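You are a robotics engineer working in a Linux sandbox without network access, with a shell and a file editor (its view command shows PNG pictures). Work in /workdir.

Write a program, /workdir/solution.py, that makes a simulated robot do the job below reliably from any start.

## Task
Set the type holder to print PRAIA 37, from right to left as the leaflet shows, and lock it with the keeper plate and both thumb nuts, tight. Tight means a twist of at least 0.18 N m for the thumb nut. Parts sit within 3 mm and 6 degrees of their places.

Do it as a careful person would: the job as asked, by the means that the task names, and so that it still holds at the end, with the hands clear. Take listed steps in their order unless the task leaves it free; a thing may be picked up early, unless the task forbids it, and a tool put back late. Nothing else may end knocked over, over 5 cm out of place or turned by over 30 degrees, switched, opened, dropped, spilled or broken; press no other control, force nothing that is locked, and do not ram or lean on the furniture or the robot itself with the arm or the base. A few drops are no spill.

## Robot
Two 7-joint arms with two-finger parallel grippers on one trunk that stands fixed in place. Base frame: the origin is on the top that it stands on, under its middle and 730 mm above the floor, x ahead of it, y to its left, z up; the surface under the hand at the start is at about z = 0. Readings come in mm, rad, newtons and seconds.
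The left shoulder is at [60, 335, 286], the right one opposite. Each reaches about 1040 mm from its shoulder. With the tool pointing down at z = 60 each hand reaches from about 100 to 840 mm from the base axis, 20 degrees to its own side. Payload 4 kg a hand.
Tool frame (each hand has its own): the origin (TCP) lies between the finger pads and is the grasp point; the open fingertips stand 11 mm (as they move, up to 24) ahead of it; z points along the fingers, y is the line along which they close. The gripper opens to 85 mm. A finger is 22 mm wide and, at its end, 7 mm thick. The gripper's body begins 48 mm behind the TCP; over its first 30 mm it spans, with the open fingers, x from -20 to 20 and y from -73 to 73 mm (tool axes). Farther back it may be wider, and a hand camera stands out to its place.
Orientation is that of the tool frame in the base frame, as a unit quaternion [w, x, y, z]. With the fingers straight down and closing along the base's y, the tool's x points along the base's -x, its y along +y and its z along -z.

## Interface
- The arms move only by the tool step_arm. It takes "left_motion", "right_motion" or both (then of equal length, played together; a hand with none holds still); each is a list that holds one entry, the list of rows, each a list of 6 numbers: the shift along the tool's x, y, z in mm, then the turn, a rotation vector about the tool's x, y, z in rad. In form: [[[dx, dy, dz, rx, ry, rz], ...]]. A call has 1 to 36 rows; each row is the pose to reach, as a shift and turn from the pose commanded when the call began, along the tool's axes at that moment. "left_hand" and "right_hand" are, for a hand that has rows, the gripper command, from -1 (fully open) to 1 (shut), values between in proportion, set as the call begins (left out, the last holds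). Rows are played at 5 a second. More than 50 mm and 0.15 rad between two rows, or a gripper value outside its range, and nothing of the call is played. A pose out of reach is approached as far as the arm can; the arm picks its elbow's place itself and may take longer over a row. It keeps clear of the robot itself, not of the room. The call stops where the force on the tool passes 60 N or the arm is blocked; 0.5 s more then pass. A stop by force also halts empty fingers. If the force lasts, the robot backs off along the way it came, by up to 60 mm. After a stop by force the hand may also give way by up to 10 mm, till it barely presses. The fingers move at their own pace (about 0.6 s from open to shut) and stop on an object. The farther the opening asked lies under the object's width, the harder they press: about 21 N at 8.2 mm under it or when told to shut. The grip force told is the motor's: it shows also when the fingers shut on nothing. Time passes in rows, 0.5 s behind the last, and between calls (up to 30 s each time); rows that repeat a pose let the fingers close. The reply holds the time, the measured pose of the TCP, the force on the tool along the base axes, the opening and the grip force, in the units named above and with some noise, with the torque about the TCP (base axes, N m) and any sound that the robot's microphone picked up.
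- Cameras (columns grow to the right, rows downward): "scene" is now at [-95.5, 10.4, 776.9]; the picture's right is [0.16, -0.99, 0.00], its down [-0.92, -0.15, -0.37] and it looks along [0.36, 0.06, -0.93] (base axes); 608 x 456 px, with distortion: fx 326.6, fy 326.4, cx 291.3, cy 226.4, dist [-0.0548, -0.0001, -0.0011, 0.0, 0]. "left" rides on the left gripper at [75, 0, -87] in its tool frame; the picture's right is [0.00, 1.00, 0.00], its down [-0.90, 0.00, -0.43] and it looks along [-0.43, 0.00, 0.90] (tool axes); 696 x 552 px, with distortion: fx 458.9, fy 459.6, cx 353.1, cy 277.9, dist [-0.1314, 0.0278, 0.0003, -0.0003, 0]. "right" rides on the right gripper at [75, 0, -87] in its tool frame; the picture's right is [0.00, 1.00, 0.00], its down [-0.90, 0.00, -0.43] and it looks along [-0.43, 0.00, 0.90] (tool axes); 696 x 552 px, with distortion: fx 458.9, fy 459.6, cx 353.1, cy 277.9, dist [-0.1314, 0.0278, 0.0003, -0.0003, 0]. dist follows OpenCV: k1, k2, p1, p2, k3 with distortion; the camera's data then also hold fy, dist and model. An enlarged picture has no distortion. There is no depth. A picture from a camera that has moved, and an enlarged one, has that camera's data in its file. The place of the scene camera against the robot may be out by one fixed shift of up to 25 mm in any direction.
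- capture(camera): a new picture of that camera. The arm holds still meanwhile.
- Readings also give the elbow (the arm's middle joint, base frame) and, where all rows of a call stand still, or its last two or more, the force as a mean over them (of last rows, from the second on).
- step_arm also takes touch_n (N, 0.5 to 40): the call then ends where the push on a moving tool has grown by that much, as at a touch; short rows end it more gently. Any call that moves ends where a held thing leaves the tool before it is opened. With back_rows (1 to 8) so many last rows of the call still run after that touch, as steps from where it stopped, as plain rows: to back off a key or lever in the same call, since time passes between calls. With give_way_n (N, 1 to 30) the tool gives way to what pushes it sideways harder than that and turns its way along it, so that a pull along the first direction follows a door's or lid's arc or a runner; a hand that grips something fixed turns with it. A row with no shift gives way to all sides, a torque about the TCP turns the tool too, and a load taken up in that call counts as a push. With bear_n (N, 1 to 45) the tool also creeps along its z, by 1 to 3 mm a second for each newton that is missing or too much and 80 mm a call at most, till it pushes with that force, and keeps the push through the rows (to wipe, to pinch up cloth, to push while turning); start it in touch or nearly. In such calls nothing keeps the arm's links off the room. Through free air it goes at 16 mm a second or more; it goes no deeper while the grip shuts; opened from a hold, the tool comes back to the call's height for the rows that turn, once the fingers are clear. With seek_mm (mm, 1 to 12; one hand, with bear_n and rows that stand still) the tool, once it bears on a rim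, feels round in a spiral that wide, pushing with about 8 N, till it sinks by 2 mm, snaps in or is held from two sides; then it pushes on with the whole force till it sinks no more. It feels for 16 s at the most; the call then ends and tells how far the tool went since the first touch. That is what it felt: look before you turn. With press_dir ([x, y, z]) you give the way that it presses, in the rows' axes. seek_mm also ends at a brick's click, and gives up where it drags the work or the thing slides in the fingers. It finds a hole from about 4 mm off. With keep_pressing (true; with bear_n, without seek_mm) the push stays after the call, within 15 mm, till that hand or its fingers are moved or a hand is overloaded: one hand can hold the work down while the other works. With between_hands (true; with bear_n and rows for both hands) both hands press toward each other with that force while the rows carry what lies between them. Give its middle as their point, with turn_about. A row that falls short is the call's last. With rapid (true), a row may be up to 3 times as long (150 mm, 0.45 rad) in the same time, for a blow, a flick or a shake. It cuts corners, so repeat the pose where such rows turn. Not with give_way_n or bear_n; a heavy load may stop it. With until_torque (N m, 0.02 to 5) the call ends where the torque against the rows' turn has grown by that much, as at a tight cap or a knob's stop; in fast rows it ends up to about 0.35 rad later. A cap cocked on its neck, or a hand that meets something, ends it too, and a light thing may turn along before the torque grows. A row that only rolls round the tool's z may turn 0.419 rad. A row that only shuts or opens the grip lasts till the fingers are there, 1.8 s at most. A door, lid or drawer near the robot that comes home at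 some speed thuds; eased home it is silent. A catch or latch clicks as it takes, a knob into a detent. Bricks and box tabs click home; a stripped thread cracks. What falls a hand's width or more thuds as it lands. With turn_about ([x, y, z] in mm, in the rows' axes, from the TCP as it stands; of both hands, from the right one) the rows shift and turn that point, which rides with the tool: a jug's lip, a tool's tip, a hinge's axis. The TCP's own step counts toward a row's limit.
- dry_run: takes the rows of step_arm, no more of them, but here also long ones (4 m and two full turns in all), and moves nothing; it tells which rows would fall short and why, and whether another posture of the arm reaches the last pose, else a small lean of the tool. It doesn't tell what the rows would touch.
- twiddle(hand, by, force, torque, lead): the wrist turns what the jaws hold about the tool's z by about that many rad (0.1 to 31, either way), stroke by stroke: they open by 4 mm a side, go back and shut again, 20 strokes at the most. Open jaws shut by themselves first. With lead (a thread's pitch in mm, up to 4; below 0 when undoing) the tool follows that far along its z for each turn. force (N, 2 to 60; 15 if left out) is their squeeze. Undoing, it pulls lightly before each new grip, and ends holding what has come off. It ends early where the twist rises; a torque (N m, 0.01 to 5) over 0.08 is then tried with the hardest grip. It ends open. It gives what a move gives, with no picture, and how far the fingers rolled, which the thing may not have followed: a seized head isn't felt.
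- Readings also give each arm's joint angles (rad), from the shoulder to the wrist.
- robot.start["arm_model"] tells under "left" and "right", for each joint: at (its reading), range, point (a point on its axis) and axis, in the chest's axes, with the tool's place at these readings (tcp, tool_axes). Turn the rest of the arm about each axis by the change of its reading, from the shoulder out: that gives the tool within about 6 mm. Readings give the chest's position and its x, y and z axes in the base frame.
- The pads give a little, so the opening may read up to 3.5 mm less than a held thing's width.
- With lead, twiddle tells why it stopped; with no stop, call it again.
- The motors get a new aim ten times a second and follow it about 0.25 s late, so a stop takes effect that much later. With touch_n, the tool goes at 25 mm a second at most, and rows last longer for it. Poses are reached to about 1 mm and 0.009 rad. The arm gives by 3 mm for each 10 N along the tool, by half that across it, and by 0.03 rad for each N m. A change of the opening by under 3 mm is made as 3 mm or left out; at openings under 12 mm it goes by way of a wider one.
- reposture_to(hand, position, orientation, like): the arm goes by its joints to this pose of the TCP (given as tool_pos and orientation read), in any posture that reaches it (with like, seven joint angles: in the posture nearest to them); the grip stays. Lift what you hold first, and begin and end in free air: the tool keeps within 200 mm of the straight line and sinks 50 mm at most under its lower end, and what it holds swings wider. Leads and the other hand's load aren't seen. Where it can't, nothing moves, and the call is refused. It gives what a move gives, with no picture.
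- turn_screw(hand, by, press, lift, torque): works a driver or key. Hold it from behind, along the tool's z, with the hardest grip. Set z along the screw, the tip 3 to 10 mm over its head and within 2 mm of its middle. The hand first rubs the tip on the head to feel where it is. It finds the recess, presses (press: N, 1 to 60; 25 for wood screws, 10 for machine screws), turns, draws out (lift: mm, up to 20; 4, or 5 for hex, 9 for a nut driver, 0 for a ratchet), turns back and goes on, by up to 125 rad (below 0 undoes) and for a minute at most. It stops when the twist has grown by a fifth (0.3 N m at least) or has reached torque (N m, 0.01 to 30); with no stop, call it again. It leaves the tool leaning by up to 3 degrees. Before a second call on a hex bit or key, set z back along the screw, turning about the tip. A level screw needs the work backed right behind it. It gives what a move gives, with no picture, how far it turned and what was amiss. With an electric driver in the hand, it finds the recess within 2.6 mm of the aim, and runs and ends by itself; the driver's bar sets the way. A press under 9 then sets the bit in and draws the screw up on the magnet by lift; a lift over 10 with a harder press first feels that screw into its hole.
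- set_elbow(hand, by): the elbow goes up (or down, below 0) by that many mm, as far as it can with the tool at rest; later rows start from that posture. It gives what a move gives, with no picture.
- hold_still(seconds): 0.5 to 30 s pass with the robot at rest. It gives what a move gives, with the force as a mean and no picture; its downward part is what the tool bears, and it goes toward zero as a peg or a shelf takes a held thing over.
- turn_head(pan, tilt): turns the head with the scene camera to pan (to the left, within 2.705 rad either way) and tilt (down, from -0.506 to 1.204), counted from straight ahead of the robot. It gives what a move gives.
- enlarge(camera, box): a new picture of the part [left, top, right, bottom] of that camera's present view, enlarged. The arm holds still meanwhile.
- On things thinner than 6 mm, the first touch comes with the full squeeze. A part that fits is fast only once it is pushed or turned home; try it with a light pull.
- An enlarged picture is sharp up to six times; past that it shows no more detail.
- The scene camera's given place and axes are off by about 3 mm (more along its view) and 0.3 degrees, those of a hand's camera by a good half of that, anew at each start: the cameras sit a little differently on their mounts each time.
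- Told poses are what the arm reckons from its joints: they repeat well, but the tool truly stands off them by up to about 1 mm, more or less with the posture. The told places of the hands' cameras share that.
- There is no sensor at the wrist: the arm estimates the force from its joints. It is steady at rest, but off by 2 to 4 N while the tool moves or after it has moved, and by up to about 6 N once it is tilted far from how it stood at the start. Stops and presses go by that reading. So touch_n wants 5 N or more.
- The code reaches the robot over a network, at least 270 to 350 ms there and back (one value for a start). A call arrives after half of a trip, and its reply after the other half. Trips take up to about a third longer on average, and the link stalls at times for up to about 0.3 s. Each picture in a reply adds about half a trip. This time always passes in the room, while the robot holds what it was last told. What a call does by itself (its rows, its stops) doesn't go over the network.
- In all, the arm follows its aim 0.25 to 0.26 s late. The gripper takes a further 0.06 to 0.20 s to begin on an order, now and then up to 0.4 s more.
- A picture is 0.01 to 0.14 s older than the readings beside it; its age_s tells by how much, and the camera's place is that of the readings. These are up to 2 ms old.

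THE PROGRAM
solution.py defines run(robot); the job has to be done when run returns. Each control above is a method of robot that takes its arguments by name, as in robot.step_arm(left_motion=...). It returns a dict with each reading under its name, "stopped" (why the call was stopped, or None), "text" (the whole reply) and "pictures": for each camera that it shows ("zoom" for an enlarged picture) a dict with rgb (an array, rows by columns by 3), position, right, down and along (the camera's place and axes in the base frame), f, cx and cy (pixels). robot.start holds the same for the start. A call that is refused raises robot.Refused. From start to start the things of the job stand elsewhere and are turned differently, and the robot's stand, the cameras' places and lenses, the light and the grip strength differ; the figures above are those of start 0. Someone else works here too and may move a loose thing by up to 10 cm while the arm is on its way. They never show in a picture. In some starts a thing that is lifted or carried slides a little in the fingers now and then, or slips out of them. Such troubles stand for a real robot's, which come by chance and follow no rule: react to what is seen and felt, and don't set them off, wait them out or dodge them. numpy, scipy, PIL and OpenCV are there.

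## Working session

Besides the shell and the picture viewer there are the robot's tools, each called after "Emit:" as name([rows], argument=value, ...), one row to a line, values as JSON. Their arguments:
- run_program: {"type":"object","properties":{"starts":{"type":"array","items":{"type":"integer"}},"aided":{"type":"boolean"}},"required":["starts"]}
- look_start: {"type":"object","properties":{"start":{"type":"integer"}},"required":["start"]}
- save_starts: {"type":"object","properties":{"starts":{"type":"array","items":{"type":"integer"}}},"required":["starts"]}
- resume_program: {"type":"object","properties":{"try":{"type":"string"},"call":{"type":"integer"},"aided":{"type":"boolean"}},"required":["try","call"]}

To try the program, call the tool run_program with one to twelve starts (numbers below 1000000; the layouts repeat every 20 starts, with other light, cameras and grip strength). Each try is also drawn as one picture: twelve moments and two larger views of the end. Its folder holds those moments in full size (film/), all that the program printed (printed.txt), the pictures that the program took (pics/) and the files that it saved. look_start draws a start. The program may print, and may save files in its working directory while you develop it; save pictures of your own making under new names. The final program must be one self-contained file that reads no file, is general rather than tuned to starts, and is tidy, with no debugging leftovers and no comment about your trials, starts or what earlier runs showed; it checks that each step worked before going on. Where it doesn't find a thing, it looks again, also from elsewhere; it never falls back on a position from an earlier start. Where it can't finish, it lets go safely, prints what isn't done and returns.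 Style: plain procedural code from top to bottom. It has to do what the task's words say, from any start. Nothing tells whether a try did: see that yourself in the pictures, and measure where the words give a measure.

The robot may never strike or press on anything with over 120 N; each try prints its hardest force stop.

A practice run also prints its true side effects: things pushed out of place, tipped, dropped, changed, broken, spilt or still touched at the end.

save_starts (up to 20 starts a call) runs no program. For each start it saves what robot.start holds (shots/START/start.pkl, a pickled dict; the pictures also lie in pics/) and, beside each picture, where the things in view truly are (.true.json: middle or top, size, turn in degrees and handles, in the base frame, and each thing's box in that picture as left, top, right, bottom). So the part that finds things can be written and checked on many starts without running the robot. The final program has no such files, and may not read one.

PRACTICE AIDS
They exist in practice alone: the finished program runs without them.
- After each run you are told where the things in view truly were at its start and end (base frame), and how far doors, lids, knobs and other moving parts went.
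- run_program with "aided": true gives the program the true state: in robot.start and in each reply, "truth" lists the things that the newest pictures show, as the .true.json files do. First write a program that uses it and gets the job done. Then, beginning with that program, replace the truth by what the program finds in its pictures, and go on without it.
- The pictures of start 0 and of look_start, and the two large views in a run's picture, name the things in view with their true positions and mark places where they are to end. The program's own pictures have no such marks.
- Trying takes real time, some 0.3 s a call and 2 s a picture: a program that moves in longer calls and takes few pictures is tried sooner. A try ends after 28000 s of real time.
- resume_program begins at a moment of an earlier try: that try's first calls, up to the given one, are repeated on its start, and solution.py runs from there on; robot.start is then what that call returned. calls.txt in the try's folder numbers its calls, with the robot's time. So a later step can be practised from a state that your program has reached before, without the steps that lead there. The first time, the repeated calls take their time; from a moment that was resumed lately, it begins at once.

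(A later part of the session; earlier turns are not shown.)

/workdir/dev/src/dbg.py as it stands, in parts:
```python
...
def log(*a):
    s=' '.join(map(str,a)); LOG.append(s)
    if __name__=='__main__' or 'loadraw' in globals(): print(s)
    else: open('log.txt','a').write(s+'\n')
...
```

Emit:
run_program(starts=[13,14,15,16,17,18,19,31,48])

```text
start 13: the program ran to its end; ended at 1086 s after 483 calls; force stops 0; side effects: none; picture: runs/017_start13/film.png
truly, at the start (base frame, mm): type holder middle [410.0, -30.0, 23.0], turned -97.0 degrees; letter p slug middle [223.0, 130.0, 12.0], turned -147.0 degrees; letter r slug middle [323.0, -285.0, 12.0], turned 40.0 degrees; letter a slug middle [192.0, -26.0, 12.0], turned 39.0 degrees; letter i slug middle [228.0, -204.0, 12.0], turned 150.0 degrees; letter a slug middle [230.0, 211.0, 12.0], turned 46.0 degrees; figure three slug middle [308.0, 151.0, 12.0], turned -29.0 degrees; figure seven slug middle [243.0, -276.0, 12.0], turned 168.0 degrees; keeper plate middle [263.0, -60.0, 4.0], turned -91.0 degrees; thumb nut middle [413.0, -196.0, 8.0], turned 131.0 degrees; thumb nut middle [282.0, -202.0, 8.0], turned 160.0 degrees; heel tip middle [360.0, -468.0, 135.0], turned -90.0 degrees; heel lift middle [360.0, -468.0, 126.0], turned -90.0 degrees; heel trim middle [360.0, -468.0, 118.0], turned -90.0 degrees; cracked heel block middle [360.0, -468.0, 101.0], turned -90.0 degrees; lasted sandal middle [360.0, -558.0, 74.0], turned -90.0 degrees
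truly, at the end (base frame, mm): type holder middle [410.0, -30.0, 23.0], turned -97.0 degrees; letter p slug middle [359.0, -78.0, 26.0], turned -97.0 degrees; letter r slug middle [361.0, -62.0, 26.0], turned -96.0 degrees; letter a slug middle [363.0, -45.0, 26.0], turned -96.0 degrees; letter i slug middle [364.0, -30.0, 26.0], turned 84.0 degrees; letter a slug middle [366.0, -14.0, 26.0], turned -97.0 degrees; figure three slug middle [369.0, 12.0, 26.0], turned -96.0 degrees; figure seven slug middle [371.0, 27.0, 26.0], turned -96.0 degrees; keeper plate middle [365.0, -25.0, 26.0], turned -96.0 degrees; thumb nut middle [355.0, -108.0, 38.0], turned 141.0 degrees; thumb nut middle [372.0, 94.0, 10.0], turned 19.0 degrees; lasted sandal middle [360.0, -558.0, 74.0], turned -90.0 degrees; heel tip middle [360.0, -468.0, 135.0], turned -90.0 degrees; heel lift middle [360.0, -468.0, 126.0], turned -90.0 degrees; heel trim middle [360.0, -468.0, 118.0], turned -90.0 degrees; cracked heel block middle [360.0, -468.0, 101.0], turned -90.0 degrees
Not done. Still to be set: nut
set 9 picks 16 lost 1 touch 22

start 14: the program ran to its end; ended at 1029 s after 388 calls; force stops 0; side effects: none; picture: runs/017_start14/film.png
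truly, at the start (base frame, mm): type holder middle [402.0, 123.0, 23.0], turned -82.0 degrees; letter p slug middle [224.0, 155.0, 12.0], turned 10.0 degrees; letter r slug middle [240.0, -113.0, 12.0], turned 148.0 degrees; letter a slug middle [455.0, 346.0, 12.0], turned 143.0 degrees; letter i slug middle [401.0, -183.0, 12.0], turned -10.0 degrees; letter a slug middle [335.0, 293.0, 12.0], turned 119.0 degrees; figure three slug middle [248.0, 94.0, 12.0], turned 109.0 degrees; figure seven slug middle [202.0, -15.0, 12.0], turned 77.0 degrees; keeper plate middle [150.0, 144.0, 4.0], turned 105.0 degrees; thumb nut middle [341.0, -37.0, 8.0], turned 178.0 degrees; thumb nut middle [430.0, -36.0, 8.0], turned 6.0 degrees; heel tip middle [360.0, -318.0, 135.0], turned -90.0 degrees; heel lift middle [360.0, -318.0, 126.0], turned -90.0 degrees; heel trim middle [360.0, -318.0, 118.0], turned -90.0 degrees; cracked heel block middle [360.0, -318.0, 101.0], turned -90.0 degrees; heel leaflet middle [629.0, -148.0, 133.0], turned -90.0 degrees
truly, at the end (base frame, mm): type holder middle [402.0, 123.0, 23.0], turned -82.0 degrees; letter p slug middle [364.0, 64.0, 26.0], turned -82.0 degrees; letter r slug middle [362.0, 80.0, 26.0], turned -82.0 degrees; letter a slug middle [360.0, 97.0, 26.0], turned -82.0 degrees; letter i slug middle [358.0, 112.0, 26.0], turned -82.0 degrees; letter a slug middle [356.0, 128.0, 26.0], turned -82.0 degrees; figure three slug middle [352.0, 154.0, 26.0], turned -82.0 degrees; figure seven slug middle [350.0, 170.0, 26.0], turned -82.0 degrees; keeper plate middle [357.0, 116.0, 26.0], turned 98.0 degrees; thumb nut middle [345.0, 200.0, 38.0], turned -168.0 degrees; thumb nut middle [369.0, 34.0, 38.0], turned 48.0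 degrees; scrap tray middle [320.0, -645.0, 15.0], turned -90.0 degrees; lasted sandal middle [360.0, -408.0, 74.0], turned -90.0 degrees; heeling cradle middle [360.0, -405.0, 48.0], turned -90.0 degrees; heel tip middle [360.0, -318.0, 135.0], turned -90.0 degrees; heel lift middle [360.0, -318.0, 126.0], turned -90.0 degrees
set 10 picks 17 lost 1 touch 5

start 15: the program ran to its end; ended at 65 s after 51 calls; force stops 0; side effects: none; picture: runs/017_start15/film.png
truly, at the start (base frame, mm): type holder middle [376.0, 23.0, 23.0], turned -92.0 degrees; letter p slug middle [99.0, 16.0, 12.0], turned 107.0 degrees; letter r slug middle [112.0, -182.0, 12.0], turned -81.0 degrees; letter a slug middle [113.0, 69.0, 12.0], turned 151.0 degrees; letter i slug middle [197.0, -275.0, 12.0], turned 70.0 degrees; letter a slug middle [292.0, 248.0, 12.0], turned 34.0 degrees; figure three slug middle [223.0, 165.0, 12.0], turned -61.0 degrees; figure seven slug middle [216.0, -147.0, 12.0], turned 53.0 degrees; keeper plate middle [212.0, 24.0, 4.0], turned -108.0 degrees; thumb nut middle [267.0, -135.0, 8.0], turned -60.0 degrees; thumb nut middle [297.0, -241.0, 8.0], turned 141.0 degrees; heel tip middle [310.0, -417.0, 135.0], turned -90.0 degrees; heel lift middle [310.0, -418.0, 126.0], turned -90.0 degrees; heel trim middle [310.0, -418.0, 118.0], turned -90.0 degrees; cracked heel block middle [310.0, -418.0, 101.0], turned -90.0 degrees; lasted sandal middle [310.0, -508.0, 74.0], turned -90.0 degrees
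truly, at the end (base frame, mm): type holder middle [376.0, 23.0, 23.0], turned -92.0 degrees; letter p slug middle [99.0, 16.0, 12.0], turned 107.0 degrees; letter r slug middle [112.0, -182.0, 12.0], turned -81.0 degrees; letter a slug middle [113.0, 69.0, 12.0], turned 151.0 degrees; letter i slug middle [197.0, -275.0, 12.0], turned 70.0 degrees; letter a slug middle [292.0, 248.0, 12.0], turned 34.0 degrees; figure three slug middle [223.0, 165.0, 12.0], turned -61.0 degrees; figure seven slug middle [216.0, -147.0, 12.0], turned 53.0 degrees; keeper plate middle [212.0, 24.0, 4.0], turned -108.0 degrees; thumb nut middle [267.0, -135.0, 8.0], turned -60.0 degrees; thumb nut middle [297.0, -241.0, 8.0], turned 141.0 degrees; lasted sandal middle [310.0, -508.0, 74.0], turned -90.0 degrees; heel tip middle [310.0, -417.0, 135.0], turned -90.0 degrees; heel lift middle [310.0, -418.0, 126.0], turned -90.0 degrees; heel trim middle [310.0, -418.0, 118.0], turned -90.0 degrees; cracked heel block middle [310.0, -418.0, 101.0], turned -90.0 degrees
Not done. Still to be set: P, R, A, I, A, 3, 7, plate, nut, nut
set 0 picks 0 lost 0 touch 0

start 16: the program ran to its end; ended at 359 s after 195 calls; force stops 0; side effects: none; picture: runs/017_start16/film.png
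truly, at the start (base frame, mm): type holder middle [424.0, 25.0, 23.0], turned -86.0 degrees; letter p slug middle [218.0, 207.0, 12.0], turned -2.0 degrees; letter r slug middle [233.0, -246.0, 12.0], turned 110.0 degrees; letter a slug middle [383.0, 216.0, 12.0], turned -107.0 degrees; letter i slug middle [325.0, -158.0, 12.0], turned 126.0 degrees; letter a slug middle [306.0, -113.0, 12.0], turned -11.0 degrees; figure three slug middle [268.0, 234.0, 12.0], turned 125.0 degrees; figure seven slug middle [204.0, -35.0, 12.0], turned 48.0 degrees; keeper plate middle [265.0, 20.0, 4.0], turned -85.0 degrees; thumb nut middle [456.0, -129.0, 8.0], turned 22.0 degrees; thumb nut middle [453.0, -250.0, 8.0], turned 15.0 degrees; heel tip middle [360.0, -418.0, 135.0], turned -90.0 degrees; heel lift middle [360.0, -418.0, 126.0], turned -90.0 degrees; heel trim middle [360.0, -418.0, 118.0], turned -90.0 degrees; cracked heel block middle [360.0, -418.0, 101.0], turned -90.0 degrees; foil die leaflet middle [635.0, 196.0, 133.0], turned -91.0 degrees
truly, at the end (base frame, mm): type holder middle [424.0, 25.0, 23.0], turned -86.0 degrees; letter p slug middle [115.0, 211.0, 8.0], turned -61.0 degrees; letter r slug middle [233.0, -246.0, 12.0], turned 110.0 degrees; letter a slug middle [383.0, 216.0, 12.0], turned -107.0 degrees; letter i slug middle [325.0, -158.0, 12.0], turned 126.0 degrees; letter a slug middle [306.0, -113.0, 12.0], turned -11.0 degrees; figure three slug middle [268.0, 234.0, 12.0], turned 125.0 degrees; figure seven slug middle [204.0, -35.0, 12.0], turned 48.0 degrees; keeper plate middle [265.0, 20.0, 4.0], turned -85.0 degrees; thumb nut middle [456.0, -129.0, 8.0], turned 22.0 degrees; thumb nut middle [453.0, -250.0, 8.0], turned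 15.0 degrees; lasted sandal middle [360.0, -508.0, 74.0], turned -90.0 degrees; heel tip middle [360.0, -418.0, 135.0], turned -90.0 degrees; heel lift middle [360.0, -418.0, 126.0], turned -90.0 degrees; heel trim middle [360.0, -418.0, 118.0], turned -90.0 degrees; cracked heel block middle [360.0, -418.0, 101.0], turned -90.0 degrees
Not done. Still to be set: P, R, A, I, A, 3, 7, plate, nut, nut
set 0 picks 3 lost 3 touch 0

start 17: the program ran to its end; ended at 794 s after 267 calls; force stops 0; side effects: none; picture: runs/017_start17/film.png
truly, at the start (base frame, mm): type holder middle [425.0, 122.0, 23.0], turned -88.0 degrees; letter p slug middle [338.0, 362.0, 12.0], turned 20.0 degrees; letter r slug middle [130.0, 89.0, 12.0], turned 82.0 degrees; letter a slug middle [205.0, 245.0, 12.0], turned -146.0 degrees; letter i slug middle [448.0, -36.0, 12.0], turned -130.0 degrees; letter a slug middle [278.0, 243.0, 12.0], turned 158.0 degrees; figure three slug middle [189.0, 129.0, 12.0], turned -139.0 degrees; figure seven slug middle [198.0, 85.0, 12.0], turned -83.0 degrees; keeper plate middle [294.0, 112.0, 4.0], turned -87.0 degrees; thumb nut middle [363.0, -38.0, 8.0], turned -150.0 degrees; thumb nut middle [436.0, -117.0, 8.0], turned 100.0 degrees; heel leaflet middle [629.0, -148.0, 133.0], turned -90.0 degrees; heel tip middle [360.0, -318.0, 135.0], turned -90.0 degrees; letter l slug middle [340.0, -95.0, 12.0], turned -90.0 degrees; figure four slug middle [400.0, 265.0, 12.0], turned -90.0 degrees; heel lift middle [360.0, -318.0, 126.0], turned -90.0 degrees
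truly, at the end (base frame, mm): type holder middle [425.0, 122.0, 23.0], turned -87.0 degrees; letter p slug middle [382.0, 67.0, 26.0], turned -87.0 degrees; letter r slug middle [381.0, 83.0, 26.0], turned -87.0 degrees; letter a slug middle [380.0, 100.0, 26.0], turned -87.0 degrees; letter i slug middle [380.0, 115.0, 26.0], turned -87.0 degrees; letter a slug middle [379.0, 131.0, 26.0], turned -88.0 degrees; figure three slug middle [378.0, 158.0, 26.0], turned -87.0 degrees; figure seven slug middle [377.0, 174.0, 26.0], turned -87.0 degrees; keeper plate middle [380.0, 121.0, 26.0], turned -87.0 degrees; thumb nut middle [376.0, 204.0, 38.0], turned -139.0 degrees; thumb nut middle [383.0, 36.0, 38.0], turned 110.0 degrees; scrap tray middle [320.0, -645.0, 15.0], turned -90.0 degrees; lasted sandal middle [360.0, -408.0, 74.0], turned -90.0 degrees; heeling cradle middle [360.0, -405.0, 48.0], turned -90.0 degrees; heel tip middle [360.0, -318.0, 135.0], turned -90.0 degrees; heel lift middle [360.0, -318.0, 126.0], turned -90.0 degrees
set 10 picks 11 lost 0 touch 1

start 18: the program ran to its end; ended at 870 s after 291 calls; force stops 0; side effects: none; picture: runs/017_start18/film.png
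truly, at the start (base frame, mm): type holder middle [426.0, 68.0, 23.0], turned -91.0 degrees; letter p slug middle [141.0, 181.0, 12.0], turned 170.0 degrees; letter r slug middle [208.0, -68.0, 12.0], turned 34.0 degrees; letter a slug middle [206.0, 152.0, 12.0], turned 29.0 degrees; letter i slug middle [306.0, -99.0, 12.0], turned -142.0 degrees; letter a slug middle [205.0, 35.0, 12.0], turned 38.0 degrees; figure three slug middle [198.0, 314.0, 12.0], turned -82.0 degrees; figure seven slug middle [412.0, -190.0, 12.0], turned 135.0 degrees; keeper plate middle [295.0, 66.0, 4.0], turned -86.0 degrees; thumb nut middle [467.0, -77.0, 8.0], turned -23.0 degrees; thumb nut middle [463.0, -126.0, 8.0], turned 91.0 degrees; foil die leaflet middle [622.0, 239.0, 133.0], turned -89.0 degrees; figure four slug middle [400.0, 215.0, 12.0], turned -90.0 degrees; heel leaflet middle [629.0, -198.0, 133.0], turned -90.0 degrees; letter l slug middle [340.0, -145.0, 12.0], turned -90.0 degrees; heel tip middle [360.0, -367.0, 135.0], turned -90.0 degrees
truly, at the end (base frame, mm): type holder middle [426.0, 68.0, 23.0], turned -91.0 degrees; letter p slug middle [379.0, 16.0, 26.0], turned -91.0 degrees; letter r slug middle [379.0, 31.0, 26.0], turned -91.0 degrees; letter a slug middle [381.0, 79.0, 26.0], turned -91.0 degrees; letter i slug middle [380.0, 64.0, 26.0], turned 89.0 degrees; letter a slug middle [380.0, 49.0, 26.0], turned -91.0 degrees; figure three slug middle [381.0, 106.0, 26.0], turned -91.0 degrees; figure seven slug middle [382.0, 122.0, 26.0], turned -91.0 degrees; keeper plate middle [380.0, 69.0, 26.0], turned -91.0 degrees; thumb nut middle [379.0, -15.0, 38.0], turned -77.0 degrees; thumb nut middle [382.0, 153.0, 38.0], turned 67.0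 degrees; scrap tray middle [320.0, -695.0, 15.0], turned -90.0 degrees; lasted sandal middle [360.0, -458.0, 74.0], turned -90.0 degrees; heel tip middle [360.0, -367.0, 135.0], turned -90.0 degrees; heeling cradle middle [360.0, -455.0, 48.0], turned -90.0 degrees; heel lift middle [360.0, -367.0, 126.0], turned -90.0 degrees
set 10 picks 12 lost 0 touch 2

start 19: the program ran to its end; ended at 779 s after 251 calls; force stops 0; side effects: none; picture: runs/017_start19/film.png
truly, at the start (base frame, mm): type holder middle [417.0, 127.0, 23.0], turned -85.0 degrees; letter p slug middle [384.0, 380.0, 12.0], turned -90.0 degrees; letter r slug middle [407.0, -75.0, 12.0], turned 122.0 degrees; letter a slug middle [195.0, 67.0, 12.0], turned -147.0 degrees; letter i slug middle [308.0, -168.0, 12.0], turned -165.0 degrees; letter a slug middle [273.0, 277.0, 12.0], turned 149.0 degrees; figure three slug middle [166.0, 22.0, 12.0], turned -64.0 degrees; figure seven slug middle [287.0, -98.0, 12.0], turned -18.0 degrees; keeper plate middle [279.0, 111.0, 4.0], turned -97.0 degrees; thumb nut middle [399.0, -23.0, 8.0], turned -4.0 degrees; thumb nut middle [388.0, -143.0, 8.0], turned -30.0 degrees; heel tip middle [360.0, -318.0, 135.0], turned -90.0 degrees; heel lift middle [360.0, -318.0, 126.0], turned -90.0 degrees; heel leaflet middle [629.0, -148.0, 133.0], turned -90.0 degrees; heel trim middle [360.0, -318.0, 118.0], turned -90.0 degrees; cracked heel block middle [360.0, -318.0, 101.0], turned -90.0 degrees
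truly, at the end (base frame, mm): type holder middle [417.0, 127.0, 23.0], turned -85.0 degrees; letter p slug middle [376.0, 70.0, 26.0], turned -85.0 degrees; letter r slug middle [375.0, 86.0, 26.0], turned -85.0 degrees; letter a slug middle [373.0, 103.0, 26.0], turned -85.0 degrees; letter i slug middle [372.0, 118.0, 26.0], turned -85.0 degrees; letter a slug middle [371.0, 135.0, 26.0], turned -85.0 degrees; figure three slug middle [369.0, 161.0, 26.0], turned -85.0 degrees; figure seven slug middle [368.0, 176.0, 26.0], turned -85.0 degrees; keeper plate middle [372.0, 123.0, 26.0], turned -85.0 degrees; thumb nut middle [379.0, 40.0, 38.0], turned 6.0 degrees; thumb nut middle [365.0, 207.0, 38.0], turned -30.0 degrees; scrap tray middle [320.0, -645.0, 15.0], turned -90.0 degrees; lasted sandal middle [360.0, -408.0, 74.0], turned -90.0 degrees; heeling cradle middle [360.0, -405.0, 48.0], turned -90.0 degrees; heel tip middle [360.0, -318.0, 135.0], turned -90.0 degrees; heel lift middle [360.0, -318.0, 126.0], turned -90.0 degrees
set 10 picks 10 lost 0 touch 2

start 31: the program ran to its end; ended at 952 s after 347 calls; force stops 1, the hardest at 81 N; side effects: heel leaflet was pushed out of place; picture: runs/017_start31/film.png
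truly, at the start (base frame, mm): type holder middle [371.0, 11.0, 23.0], turned -91.0 degrees; letter p slug middle [215.0, 167.0, 12.0], turned 149.0 degrees; letter r slug middle [365.0, -271.0, 12.0], turned 36.0 degrees; letter a slug middle [210.0, -142.0, 12.0], turned -58.0 degrees; letter i slug middle [132.0, 41.0, 12.0], turned -161.0 degrees; letter a slug middle [323.0, 269.0, 12.0], turned -56.0 degrees; figure three slug middle [88.0, 136.0, 12.0], turned -109.0 degrees; figure seven slug middle [139.0, -16.0, 12.0], turned 81.0 degrees; keeper plate middle [229.0, 16.0, 4.0], turned -94.0 degrees; thumb nut middle [356.0, -135.0, 8.0], turned 25.0 degrees; thumb nut middle [425.0, -138.0, 8.0], turned -145.0 degrees; foil die leaflet middle [573.0, 195.0, 133.0], turned -90.0 degrees; heel leaflet middle [579.0, -248.0, 133.0], turned -90.0 degrees; figure four slug middle [350.0, 165.0, 12.0], turned -90.0 degrees; heel tip middle [310.0, -417.0, 135.0], turned -90.0 degrees; heel lift middle [310.0, -417.0, 126.0], turned -90.0 degrees
truly, at the end (base frame, mm): type holder middle [371.0, 11.0, 23.0], turned -91.0 degrees; letter p slug middle [325.0, -41.0, 26.0], turned -91.0 degrees; letter r slug middle [325.0, -25.0, 26.0], turned -91.0 degrees; letter a slug middle [325.0, -8.0, 26.0], turned -91.0 degrees; letter i slug middle [326.0, 7.0, 26.0], turned 89.0 degrees; letter a slug middle [326.0, 23.0, 26.0], turned -92.0 degrees; figure three slug middle [327.0, 49.0, 26.0], turned -91.0 degrees; figure seven slug middle [327.0, 65.0, 26.0], turned -91.0 degrees; keeper plate middle [326.0, 12.0, 26.0], turned -91.0 degrees; thumb nut middle [328.0, 96.0, 38.0], turned 4.0 degrees; thumb nut middle [324.0, -72.0, 38.0], turned -144.0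 degrees; lasted sandal middle [310.0, -508.0, 74.0], turned -90.0 degrees; scrap tray middle [270.0, -745.0, 15.0], turned -90.0 degrees; heel tip middle [310.0, -417.0, 135.0], turned -90.0 degrees; heel lift middle [310.0, -417.0, 126.0], turned -90.0 degrees; heel trim middle [310.0, -417.0, 118.0], turned -90.0 degrees
set 10 picks 14 lost 0 touch 1

start 48: the program ran to its end; ended at 405 s after 215 calls; force stops 0; side effects: none; picture: runs/017_start48/film.png
truly, at the start (base frame, mm): type holder middle [343.0, -55.0, 23.0], turned 91.0 degrees; letter p slug middle [177.0, 129.0, 12.0], turned -149.0 degrees; letter r slug middle [451.0, -162.0, 12.0], turned 168.0 degrees; letter a slug middle [142.0, -126.0, 12.0], turned -134.0 degrees; letter i slug middle [364.0, -321.0, 12.0], turned -156.0 degrees; letter a slug middle [249.0, 111.0, 12.0], turned -49.0 degrees; figure three slug middle [132.0, -73.0, 12.0], turned -34.0 degrees; figure seven slug middle [191.0, -315.0, 12.0], turned 174.0 degrees; keeper plate middle [210.0, -89.0, 4.0], turned -88.0 degrees; thumb nut middle [340.0, -217.0, 8.0], turned -68.0 degrees; thumb nut middle [417.0, -232.0, 8.0], turned -9.0 degrees; heel tip middle [310.0, -467.0, 135.0], turned -90.0 degrees; heel lift middle [310.0, -467.0, 126.0], turned -90.0 degrees; heel trim middle [310.0, -467.0, 118.0], turned -90.0 degrees; cracked heel block middle [310.0, -468.0, 101.0], turned -90.0 degrees; lasted sandal middle [310.0, -558.0, 74.0], turned -90.0 degrees
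truly, at the end (base frame, mm): type holder middle [343.0, -55.0, 23.0], turned 91.0 degrees; letter p slug middle [388.0, -1.0, 26.0], turned 91.0 degrees; letter r slug middle [388.0, -16.0, 26.0], turned 91.0 degrees; letter a slug middle [388.0, -65.0, 26.0], turned 91.0 degrees; letter i slug middle [388.0, -49.0, 26.0], turned -89.0 degrees; letter a slug middle [388.0, -34.0, 26.0], turned 91.0 degrees; figure three slug middle [389.0, -91.0, 26.0], turned 91.0 degrees; figure seven slug middle [191.0, -315.0, 12.0], turned 174.0 degrees; keeper plate middle [210.0, -89.0, 4.0], turned -88.0 degrees; thumb nut middle [340.0, -217.0, 8.0], turned -68.0 degrees; thumb nut middle [417.0, -232.0, 8.0], turned -9.0 degrees; lasted sandal middle [310.0, -558.0, 74.0], turned -90.0 degrees; heel tip middle [310.0, -467.0, 135.0], turned -90.0 degrees; heel lift middle [310.0, -467.0, 126.0], turned -90.0 degrees; heel trim middle [310.0, -467.0, 118.0], turned -90.0 degrees; cracked heel block middle [310.0, -468.0, 101.0], turned -90.0 degrees
Not done. Still to be set: 7, plate, nut, nut
set 6 picks 9 lost 0 touch 0
```

```bash
cd /workdir/runs; cat > /workdir/dev/lg.sh <<'EOF'
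# lg.sh RUN_START from to : compact log
sed -n "$2,$3p" /workdir/runs/$1/log.txt | grep -v "   spot\|checkpoint" | sed -E 's/^ +//; s/the force on the tool changed by as much as was asked; the c/TOUCH/; s/, /,/g; s/from guess/fg/' | cut -c1-${4:-170}
EOF
echo 31; n=$(grep -n "passed its limit" 017_start31/log.txt | cut -d: -f1); bash ../dev/lg.sh 017_start31 $((n-7)) $((n+3)); echo 16; n=$(grep -n "^pick" 017_start16/log.txt | head -1| cut -d: -f1); bash ../dev/lg.sh 017_start16 $n 400 | grep -v "measure holder\|measure plate" | head -75
```

```text
31
> t174.0 r n7 [7] at [400.8,-256.3,32.0] err [0.7,-0.2,1.8] F [1.7,-0.9,4.8] o 16.4 g 25.2 j7 1.295 
> t175.2 r n1 [] at [400.8,-256.3,32.0] err [0.7,-0.2,1.1] F [1.0,-0.7,2.9] o 16.4 g 25.1 j7 1.299 
> t176.6 r n2 [0.4] at [400.6,-256.3,30.7] err [0.5,-0.2,-0.2] F [0.8,-0.5,-0.6] o 25.6 g 0.1 j7 1.295 
> t178.7 r n6 [0.4] at [411.9,-272.7,79.3] err [0.7,0.1,0.4] F [-0.8,-0.5,0.1] o 25.6 g 0.0 j7 1.454 
> t185.0 r n25 [] at [82.1,-639.1,261.5] err [0.2,0.1,1.5] F [0.0,0.5,-1.7] o 25.6 g 0.1 j7 0.536 
pick R left cost 1.31 width 20.0 flaw 0.00 direct True polar [-1.05,677.77,35.33,-2.14,0.0,0.0] to [-0.92,440.36,49.33,0.16,0.0,0.0]
> t193.1 l n32 [0.32] at [510.8,-146.3,179.4] err [130.8,123.1,96.1] F [0.1,-0.2,2.6] o 26.8 g 0.0 j7 -0.998 STOP the force on the tool passed its limit at 81 N (the read
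> t199.6 l n27 [] at [80.7,641.1,265.4] err [-1.2,1.9,5.4] F [-2.7,-2.0,-1.0] o 29.2 g 0.0 j7 0.559 
measure holder: holder score 0.83 share 0.93 [325.66 11.94 -0.15 | 0.0 -0.1 -91.06] fg [2.78 0.03 -0.15 | 0.0 -0.1 1.94]
16
pick P right cost 0.47 width 15.0 flaw 0.21 direct False polar [1.26,506.4,31.11,-0.23,0.17,-0.01] to [1.33,338.99,31.11,-0.3,0.17,-0.01]
> t52.5 r n19 [0.44] at [216.5,177.9,75.1] err [-0.8,0.4,0.2] F [-0.1,-0.6,1.1] o 23.9 g 0.0 j7 -0.429 
measure P: P score 0.92 share 1.00 [216.98 207.37 0.24 | -0.1 -0.0 -1.71] fg [-1.45 -1.39 0.24 | -0.1 -0.0 0.54]
> t55.9 r n5 [12,0.44] at [217.1,204.8,59.5] err [0.2,0.7,-0.1] F [-1.2,0.3,-0.9] o 23.9 g 0.1 j7 -0.41 
> t58.4 r n8 [8] at [216.9,204.1,31.5] err [0.0,-0.0,0.2] F [-0.5,-0.2,0.6] o 23.9 g 0.1 j7 -0.431 
> t60.0 r n2 [1.0] at [217.0,203.6,32.5] err [0.1,-0.5,1.1] F [-0.8,-1.7,0.2] o 14.8 g 28.4 j7 -0.433 
> t61.7 r n4 [] at [216.9,203.9,62.0] err [0.0,-0.2,0.6] F [-1.1,-1.6,-0.7] o 0.0 g 21.2 j7 -0.401 STOP the held thing left the tool; the commanded pose is now the 
put down at [144.00 56.00 0.00 | 0.0 0.0 -2.25]
LOST
> t68.3 r n28 [] at [80.5,-639.0,260.5] err [-1.4,0.2,0.5] F [0.3,-0.8,0.3] o 0.0 g 20.8 j7 0.469 
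> t87.5 r n31 [-1.0] at [213.8,217.0,124.7] err [-1.0,-0.4,-0.3] F [-0.1,-0.4,0.5] o 85.1 g 0.0 j7 -0.049 
> t92.0 r n16 [-1.0] at [227.1,206.7,124.7] err [0.2,0.2,-0.3] F [-1.3,-1.3,0.3] o 85.1 g 0.0 j7 -1.696 
outline P quality 0.88 middle [233.7 214.2   7.4] tilt 89 z [ 0.95 -0.3   0.02] x [-0.01  0.01  1.  ] low -0.4
pick P right cost 3.20 width 25.6 flaw 1.11 direct False polar [1.27,507.83,27.77,-0.51,0.15,-0.07] to [1.38,438.83,27.72,-0.62,0.17,-0.05]
> t100.5 r n12 [0.19] at [229.0,202.6,82.3] err [-0.6,0.2,-0.5] F [-1.2,-0.5,1.3] o 34.6 g 0.0 j7 -0.668 
> t102.8 r n5 [12,0.19] at [229.5,202.0,48.8] err [-0.1,-0.4,0.3] F [-1.3,-0.2,0.3] o 34.6 g 0.1 j7 -0.716 
> t105.0 r n7 [8] at [229.6,203.0,27.6] err [0.0,0.6,-0.2] F [0.1,-1.9,0.3] o 34.6 g 0.1 j7 -0.747 
> t106.6 r n2 [1.0] at [229.7,203.1,27.9] err [0.1,0.4,0.2] F [0.3,-1.7,0.9] o 24.7 g 28.3 j7 -0.747 
> t108.4 r n5 [] at [230.3,202.6,58.3] err [0.7,-0.1,0.6] F [0.1,-1.9,-0.7] o 24.7 g 27.8 j7 -0.703 
put down at [152.00 168.00 7.50 | 0.0 -90.0 162.25]
> t111.1 r n9 [] at [160.0,152.2,57.2] err [-0.6,-0.5,-0.7] F [-1.1,-1.7,-0.7] o 24.7 g 28.1 j7 -0.935 
> t113.3 r n7 [8] at [160.3,152.6,35.9] err [-0.3,-0.1,0.0] F [-1.1,-1.1,-1.5] o 24.7 g 28.2 j7 -1.016 
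> t115.5 r n7 [7] at [161.0,152.7,27.8] err [0.6,0.1,1.4] F [-0.4,-4.1,4.1] o 24.7 g 28.1 j7 -1.033 
> t116.5 r n1 [] at [161.0,152.7,27.8] err [0.6,0.1,0.7] F [-0.3,-4.0,4.1] o 24.7 g 27.7 j7 -1.033 
> t117.9 r n2 [0.19] at [161.3,152.8,27.0] err [0.9,0.2,-0.1] F [-0.2,-1.7,-0.4] o 35.0 g 0.1 j7 -1.025 
> t120.1 r n7 [0.19] at [152.3,125.9,71.1] err [0.5,0.2,0.4] F [-1.5,0.1,0.3] o 35.0 g 0.0 j7 -0.983 
LOST
> t126.3 r n26 [] at [82.3,-638.5,261.9] err [0.4,0.7,1.9] F [0.2,-1.6,1.2] o 35.0 g 0.1 j7 0.449 
> t146.4 r n35 [-1.0] at [147.9,177.7,124.0] err [-1.6,0.1,-1.0] F [0.4,-1.6,1.9] o 84.7 g 0.0 j7 -0.155 
> t152.8 r n25 [-1.0] at [161.7,168.0,124.9] err [-0.9,0.1,-0.1] F [0.2,-0.2,0.8] o 84.7 g 0.1 j7 -1.78 
outline P quality 0.87 middle [165.8 164.4   7.8] tilt 89 z [ 0.96 -0.28  0.01] x [-0.    0.02  1.  ] low -0.1
pick P right cost 8.24 width 20.0 flaw 2.01 direct False polar [0.89,551.71,33.14,-1.68,0.23,0.83] to [0.94,530.11,28.79,1.89,-0.13,0.69]
> t160.6 r n9 [0.32] at [180.6,161.0,89.2] err [-0.4,0.6,1.1] F [0.5,-1.6,0.7] o 28.9 g 0.0 j7 -1.375 
> t163.0 r n5 [12,0.32] at [180.7,160.0,47.7] err [-0.3,-0.4,-0.3] F [-0.5,-1.1,-0.1] o 28.9 g 0.1 j7 -1.333 
> t164.8 r n5 [8] at [181.3,160.7,32.8] err [0.3,0.3,-0.3] F [-0.8,-1.2,1.0] o 28.9 g 0.0 j7 -1.318 
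> t166.6 r n2 [1.0] at [181.2,160.6,32.8] err [0.1,0.0,-0.2] F [-0.7,-1.2,1.1] o 20.1 g 27.5 j7 -1.318 
> t168.2 r n4 [] at [181.0,160.6,63.5] err [-0.1,0.0,0.5] F [-0.4,-0.7,-2.3] o 20.1 g 27.9 j7 -1.354 
put down at [152.00 56.00 0.00 | 0.0 0.0 10.86]
> t172.3 r n31 [] at [177.0,115.1,104.1] err [0.6,54.4,45.2] F [1.8,-0.7,-1.0] o 0.0 g 23.0 j7 -0.14 STOP the held thing left the tool; the commanded pose is now the 
LOST
> t178.6 r n26 [] at [81.5,-639.2,259.5] err [-0.4,0.0,-0.5] F [-1.1,-2.5,0.4] o 0.0 g 22.4 j7 -0.211 
> t197.7 r n28 [-1.0] at [147.1,126.8,124.2] err [-0.6,-0.2,-0.8] F [-1.6,-0.9,0.5] o 85.1 g 0.1 j7 -0.33 
> t202.1 r n16 [-1.0] at [160.7,117.3,125.3] err [0.0,0.1,0.3] F [-1.7,-0.1,0.9] o 85.1 g 0.0 j7 -1.927 
> t209.1 r n26 [] at [83.3,-639.3,257.9] err [1.4,-0.1,-2.1] F [-1.3,-1.6,0.9] o 85.1 g 0.2 j7 0.4 
> t227.4 r n28 [-1.0] at [146.5,127.3,124.2] err [-1.2,0.3,-0.8] F [-1.2,-2.5,-0.9] o 85.1 g 0.1 j7 -0.232 
> t231.9 r n16 [-1.0] at [161.0,116.7,124.4] err [0.3,-0.5,-0.6] F [0.2,-2.3,2.3] o 85.1 g 0.1 j7 -1.784 
> t238.6 r n24 [-1.0] at [318.6,-313.5,125.0] err [0.2,0.0,0.0] F [-0.1,-0.7,0.0] o 85.1 g 0.0 j7 1.152 
> t247.2 r n35 [-1.0] at [328.1,-329.9,124.4] err [0.0,-0.1,-0.6] F [-1.0,-0.7,-1.0] o 85.1 g 0.0 j7 -0.66 
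outline P quality 0.44 middle [ 334.5 -327.    16.4] tilt 106 z [ 0.49 -0.83 -0.27] x [ 0.03 -0.29  0.96] low 4.6
> t255.2 r n14 [] at [187.0,-601.0,258.6] err [105.1,38.2,-1.4] F [-0.4,-2.6,0.5] o 85.1 g 0.1 j7 0.506 
> t257.3 r n7 [] at [187.2,-600.8,318.6] err [0.2,0.2,0.0] F [-1.0,-0.8,-0.1] o 85.1 g 0.0 j7 0.422 
> t258.9 r n5 [] at [148.3,-621.5,316.0] err [66.4,17.7,56.0] F [-0.2,-1.0,-0.6] o 85.1 g 0.1 j7 0.611 
> t278.0 r n26 [-1.0] at [148.4,127.4,124.7] err [0.7,0.4,-0.3] F [1.5,-2.6,0.4] o 85.1 g 0.1 j7 0.904 
> t282.5 r n16 [-1.0] at [161.4,116.7,124.6] err [0.7,-0.5,-0.4] F [0.2,-0.4,-0.1] o 85.1 g 0.0 j7 -0.7 
> t289.1 r n24 [-1.0] at [318.5,-313.7,125.6] err [0.1,-0.2,0.6] F [-1.0,-1.2,-0.1] o 85.1 g 0.1 j7 2.831 
> t297.6 r n35 [-1.0] at [328.2,-329.5,125.7] err [0.1,0.3,0.7] F [-0.4,-1.3,-0.3] o 85.1 g 0.0 j7 -0.913 
outline P quality 0.45 middle [ 335.7 -331.8   22. ] tilt 70 z [ 0.4  -0.85  0.35] x [-0.19  0.29  0.94] low 10.0
> t305.4 r n14 [] at [180.9,-602.5,259.3] err [99.0,36.7,-0.7] F [-1.5,-1.7,0.1] o 85.1 g 0.1 j7 0.538 
> t307.4 r n6 [] at [181.7,-602.1,319.8] err [0.8,0.4,0.5] F [-1.4,-1.0,-0.3] o 85.1 g 0.1 j7 0.456 
> t308.8 r n5 [] at [142.8,-620.7,315.7] err [60.9,18.5,55.7] F [0.0,-1.6,0.7] o 85.1 g 0.1 j7 0.534 
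> t327.1 r n27 [-1.0] at [145.8,127.1,124.0] err [-1.9,0.1,-1.0] F [0.2,-0.4,0.7] o 85.1 g 0.1 j7 0.859 
> t331.5 r n16 [-1.0] at [159.9,117.2,123.9] err [-0.8,0.0,-1.1] F [-0.1,-0.4,0.0] o 85.1 g 0.1 j7 -0.703 
> t338.2 r n24 [-1.0] at [317.7,-316.3,124.6] err [-0.7,-0.8,-0.4] F [0.1,-0.9,-1.7] o 85.1 g 0.0 j7 2.848 
> t346.7 r n35 [-1.0] at [328.4,-331.8,124.7] err [0.4,-0.0,-0.3] F [-0.9,-2.2,1.2] o 85.1 g 0.1 j7 -0.918 
outline P quality 0.47 middle [ 334.4 -326.4   15.8] tilt 110 z [ 0.48 -0.8  -0.35] x [-0.06  0.37 -0.93] low 3.1
> t354.8 r n14 [] at [185.2,-602.0,259.0] err [103.3,37.2,-1.0] F [-1.3,-2.8,0.3] o 85.1 g 0.0 j7 0.628 
> t356.9 r n7 [] at [185.9,-602.3,318.7] err [0.7,-0.3,-0.3] F [-1.8,-1.3,0.1] o 85.1 g 0.1 j7 0.567 
> t358.7 r n5 [] at [145.6,-620.5,315.5] err [63.7,18.7,55.5] F [-0.1,-0.1,0.7] o 85.1 g 0.1 j7 0.489 
```

```bash
cd /workdir/runs; grep -n " 193\.\| 185\." 017_start31/calls.txt | cut -c1-400; ls 017_start31 017_start31/film | tr '\n' ' '; M=old python3 - <<'EOF'
exec(open('/workdir/dev/vt.py').read())
import zlib
fs=sorted(glob.glob(f'/workdir/runs/017_start31/ck_*.pkl'),key=lambda f:float(f.split('ck_')[1][:-4]))
ims=[]
for f in fs:
    t=float(f.split('ck_')[1][:-4])
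    if 170<t<260:
        w=pickle.loads(zlib.decompress(open(f,'rb').read())); P=w['clutter']
        m=np.zeros((456,700,3),np.uint8)
        for p in P[np.argsort(P[:,2])]: cv2.circle(m,(int(300-p[1]/2),int(420-p[0]/2)),2,cv2.applyColorMap(np.uint8([[min(p[2]*1.5,255)]]),cv2.COLORMAP_JET)[0,0].tolist(),-1)
        ims.append(np.hstack([w['head_view']['rgb'][:,:,::-1],m])); print(t)
cv2.imwrite('/workdir/dev/a.png',np.vstack([ims[0],ims[-1]]))
EOF
```

```text
105:105 185.0 s step_arm
106:106 185.5 s dry_run
107:107 185.8 s dry_run
108:108 193.1 s step_arm
017_start31: calls.txt ck_0.0.pkl ck_111.8.pkl ck_116.4.pkl ck_178.7.pkl ck_193.1.pkl ck_262.8.pkl ck_294.4.pkl ck_330.5.pkl ck_361.4.pkl ck_401.9.pkl ck_432.1.pkl ck_463.8.pkl ck_494.3.pkl ck_54.7.pkl ck_720.3.pkl ck_87.1.pkl film film.png log.txt map_125.png map_14.png map_199.png pics printed.txt solution.py  017_start31/film: 00_0s.png 01_33s.png 02_60s.png 03_102s.png 04_127s.png 05_185s.png 06_224s.png 07_308s.png 08_381s.png 09_579s.png 10_819s.png 11_952s.png 178.7
193.1
```

View /workdir/dev/a.png

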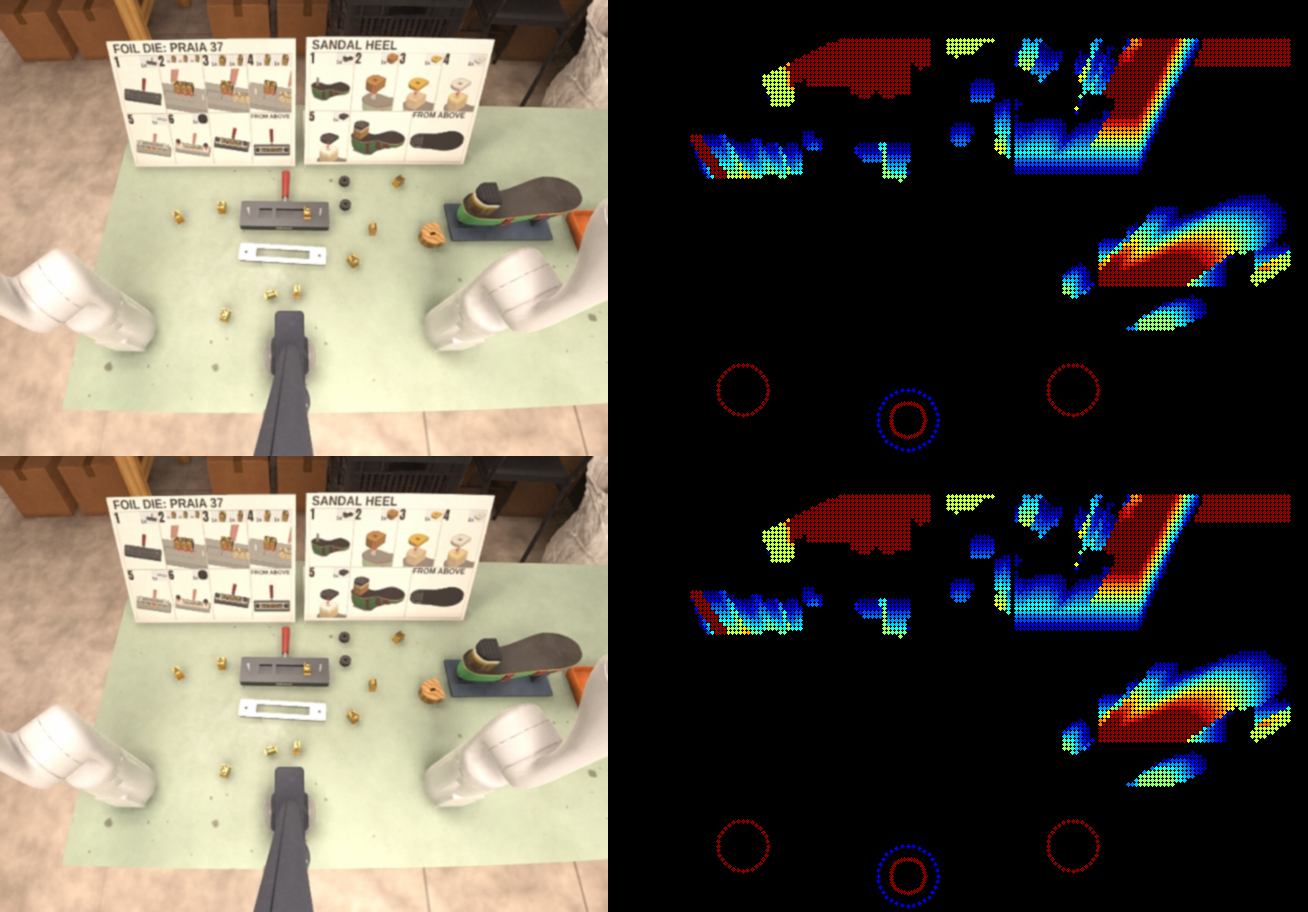

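Emit:
save_starts(starts=[100,101,102,103,104,105,106,107,108,109,110,111,112,113,114,115,116,117,118,119])

```text
shots/100: start.pkl, pics/000_scene.true.json, pics/000_right.true.json, pics/000_left.true.json
shots/101: start.pkl, pics/000_scene.true.json, pics/000_right.true.json, pics/000_left.true.json
shots/102: start.pkl, pics/000_scene.true.json, pics/000_right.true.json, pics/000_left.true.json
shots/103: start.pkl, pics/000_scene.true.json, pics/000_right.true.json, pics/000_left.true.json
shots/104: start.pkl, pics/000_scene.true.json, pics/000_right.true.json, pics/000_left.true.json
shots/105: start.pkl, pics/000_scene.true.json, pics/000_right.true.json, pics/000_left.true.json
shots/106: start.pkl, pics/000_scene.true.json, pics/000_right.true.json, pics/000_left.true.json
shots/107: start.pkl, pics/000_scene.true.json, pics/000_right.true.json, pics/000_left.true.json
shots/108: start.pkl, pics/000_scene.true.json, pics/000_right.true.json, pics/000_left.true.json
shots/109: start.pkl, pics/000_scene.true.json, pics/000_right.true.json, pics/000_left.true.json
shots/110: start.pkl, pics/000_scene.true.json, pics/000_right.true.json, pics/000_left.true.json
shots/111: start.pkl, pics/000_scene.true.json, pics/000_right.true.json, pics/000_left.true.json
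shots/112: start.pkl, pics/000_scene.true.json, pics/000_right.true.json, pics/000_left.true.json
shots/113: start.pkl, pics/000_scene.true.json, pics/000_right.true.json, pics/000_left.true.json
shots/114: start.pkl, pics/000_scene.true.json, pics/000_right.true.json, pics/000_left.true.json
shots/115: start.pkl, pics/000_scene.true.json, pics/000_right.true.json, pics/000_left.true.json
shots/116: start.pkl, pics/000_scene.true.json, pics/000_right.true.json, pics/000_left.true.json
shots/117: start.pkl, pics/000_scene.true.json, pics/000_right.true.json, pics/000_left.true.json
shots/118: start.pkl, pics/000_scene.true.json, pics/000_right.true.json, pics/000_left.true.json
shots/119: start.pkl, pics/000_scene.true.json, pics/000_right.true.json, pics/000_left.true.json
```

Emit:
save_starts(starts=[120,121,122,123,124,125,126,127,128,129,130,131,132,133,134,135,136,137,138,139])

```text
shots/120: start.pkl, pics/000_scene.true.json, pics/000_right.true.json, pics/000_left.true.json
shots/121: start.pkl, pics/000_scene.true.json, pics/000_right.true.json, pics/000_left.true.json
shots/122: start.pkl, pics/000_scene.true.json, pics/000_right.true.json, pics/000_left.true.json
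shots/123: start.pkl, pics/000_scene.true.json, pics/000_right.true.json, pics/000_left.true.json
shots/124: start.pkl, pics/000_scene.true.json, pics/000_right.true.json, pics/000_left.true.json
shots/125: start.pkl, pics/000_scene.true.json, pics/000_right.true.json, pics/000_left.true.json
shots/126: start.pkl, pics/000_scene.true.json, pics/000_right.true.json, pics/000_left.true.json
shots/127: start.pkl, pics/000_scene.true.json, pics/000_right.true.json, pics/000_left.true.json
shots/128: start.pkl, pics/000_scene.true.json, pics/000_right.true.json, pics/000_left.true.json
shots/129: start.pkl, pics/000_scene.true.json, pics/000_right.true.json, pics/000_left.true.json
shots/130: start.pkl, pics/000_scene.true.json, pics/000_right.true.json, pics/000_left.true.json
shots/131: start.pkl, pics/000_scene.true.json, pics/000_right.true.json, pics/000_left.true.json
shots/132: start.pkl, pics/000_scene.true.json, pics/000_right.true.json, pics/000_left.true.json
shots/133: start.pkl, pics/000_scene.true.json, pics/000_right.true.json, pics/000_left.true.json
shots/134: start.pkl, pics/000_scene.true.json, pics/000_right.true.json, pics/000_left.true.json
shots/135: start.pkl, pics/000_scene.true.json, pics/000_right.true.json, pics/000_left.true.json
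shots/136: start.pkl, pics/000_scene.true.json, pics/000_right.true.json, pics/000_left.true.json
shots/137: start.pkl, pics/000_scene.true.json, pics/000_right.true.json, pics/000_left.true.json
shots/138: start.pkl, pics/000_scene.true.json, pics/000_right.true.json, pics/000_left.true.json
shots/139: start.pkl, pics/000_scene.true.json, pics/000_right.true.json, pics/000_left.true.json
```

Emit:
save_starts(starts=[140,141,142,143,144,145,146,147,148,149,150,151,152,153,154,155,156,157,158,31])

```text
shots/140: start.pkl, pics/000_scene.true.json, pics/000_right.true.json, pics/000_left.true.json
shots/141: start.pkl, pics/000_scene.true.json, pics/000_right.true.json, pics/000_left.true.json
shots/142: start.pkl, pics/000_scene.true.json, pics/000_right.true.json, pics/000_left.true.json
shots/143: start.pkl, pics/000_scene.true.json, pics/000_right.true.json, pics/000_left.true.json
shots/144: start.pkl, pics/000_scene.true.json, pics/000_right.true.json, pics/000_left.true.json
shots/145: start.pkl, pics/000_scene.true.json, pics/000_right.true.json, pics/000_left.true.json
shots/146: start.pkl, pics/000_scene.true.json, pics/000_right.true.json, pics/000_left.true.json
shots/147: start.pkl, pics/000_scene.true.json, pics/000_right.true.json, pics/000_left.true.json
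shots/148: start.pkl, pics/000_scene.true.json, pics/000_right.true.json, pics/000_left.true.json
shots/149: start.pkl, pics/000_scene.true.json, pics/000_right.true.json, pics/000_left.true.json
shots/150: start.pkl, pics/000_scene.true.json, pics/000_right.true.json, pics/000_left.true.json
shots/151: start.pkl, pics/000_scene.true.json, pics/000_right.true.json, pics/000_left.true.json
shots/152: start.pkl, pics/000_scene.true.json, pics/000_right.true.json, pics/000_left.true.json
shots/153: start.pkl, pics/000_scene.true.json, pics/000_right.true.json, pics/000_left.true.json
shots/154: start.pkl, pics/000_scene.true.json, pics/000_right.true.json, pics/000_left.true.json
shots/155: start.pkl, pics/000_scene.true.json, pics/000_right.true.json, pics/000_left.true.json
shots/156: start.pkl, pics/000_scene.true.json, pics/000_right.true.json, pics/000_left.true.json
shots/157: start.pkl, pics/000_scene.true.json, pics/000_right.true.json, pics/000_left.true.json
shots/158: start.pkl, pics/000_scene.true.json, pics/000_right.true.json, pics/000_left.true.json
shots/31: start.pkl, pics/000_scene.true.json, pics/000_right.true.json, pics/000_left.true.json
```

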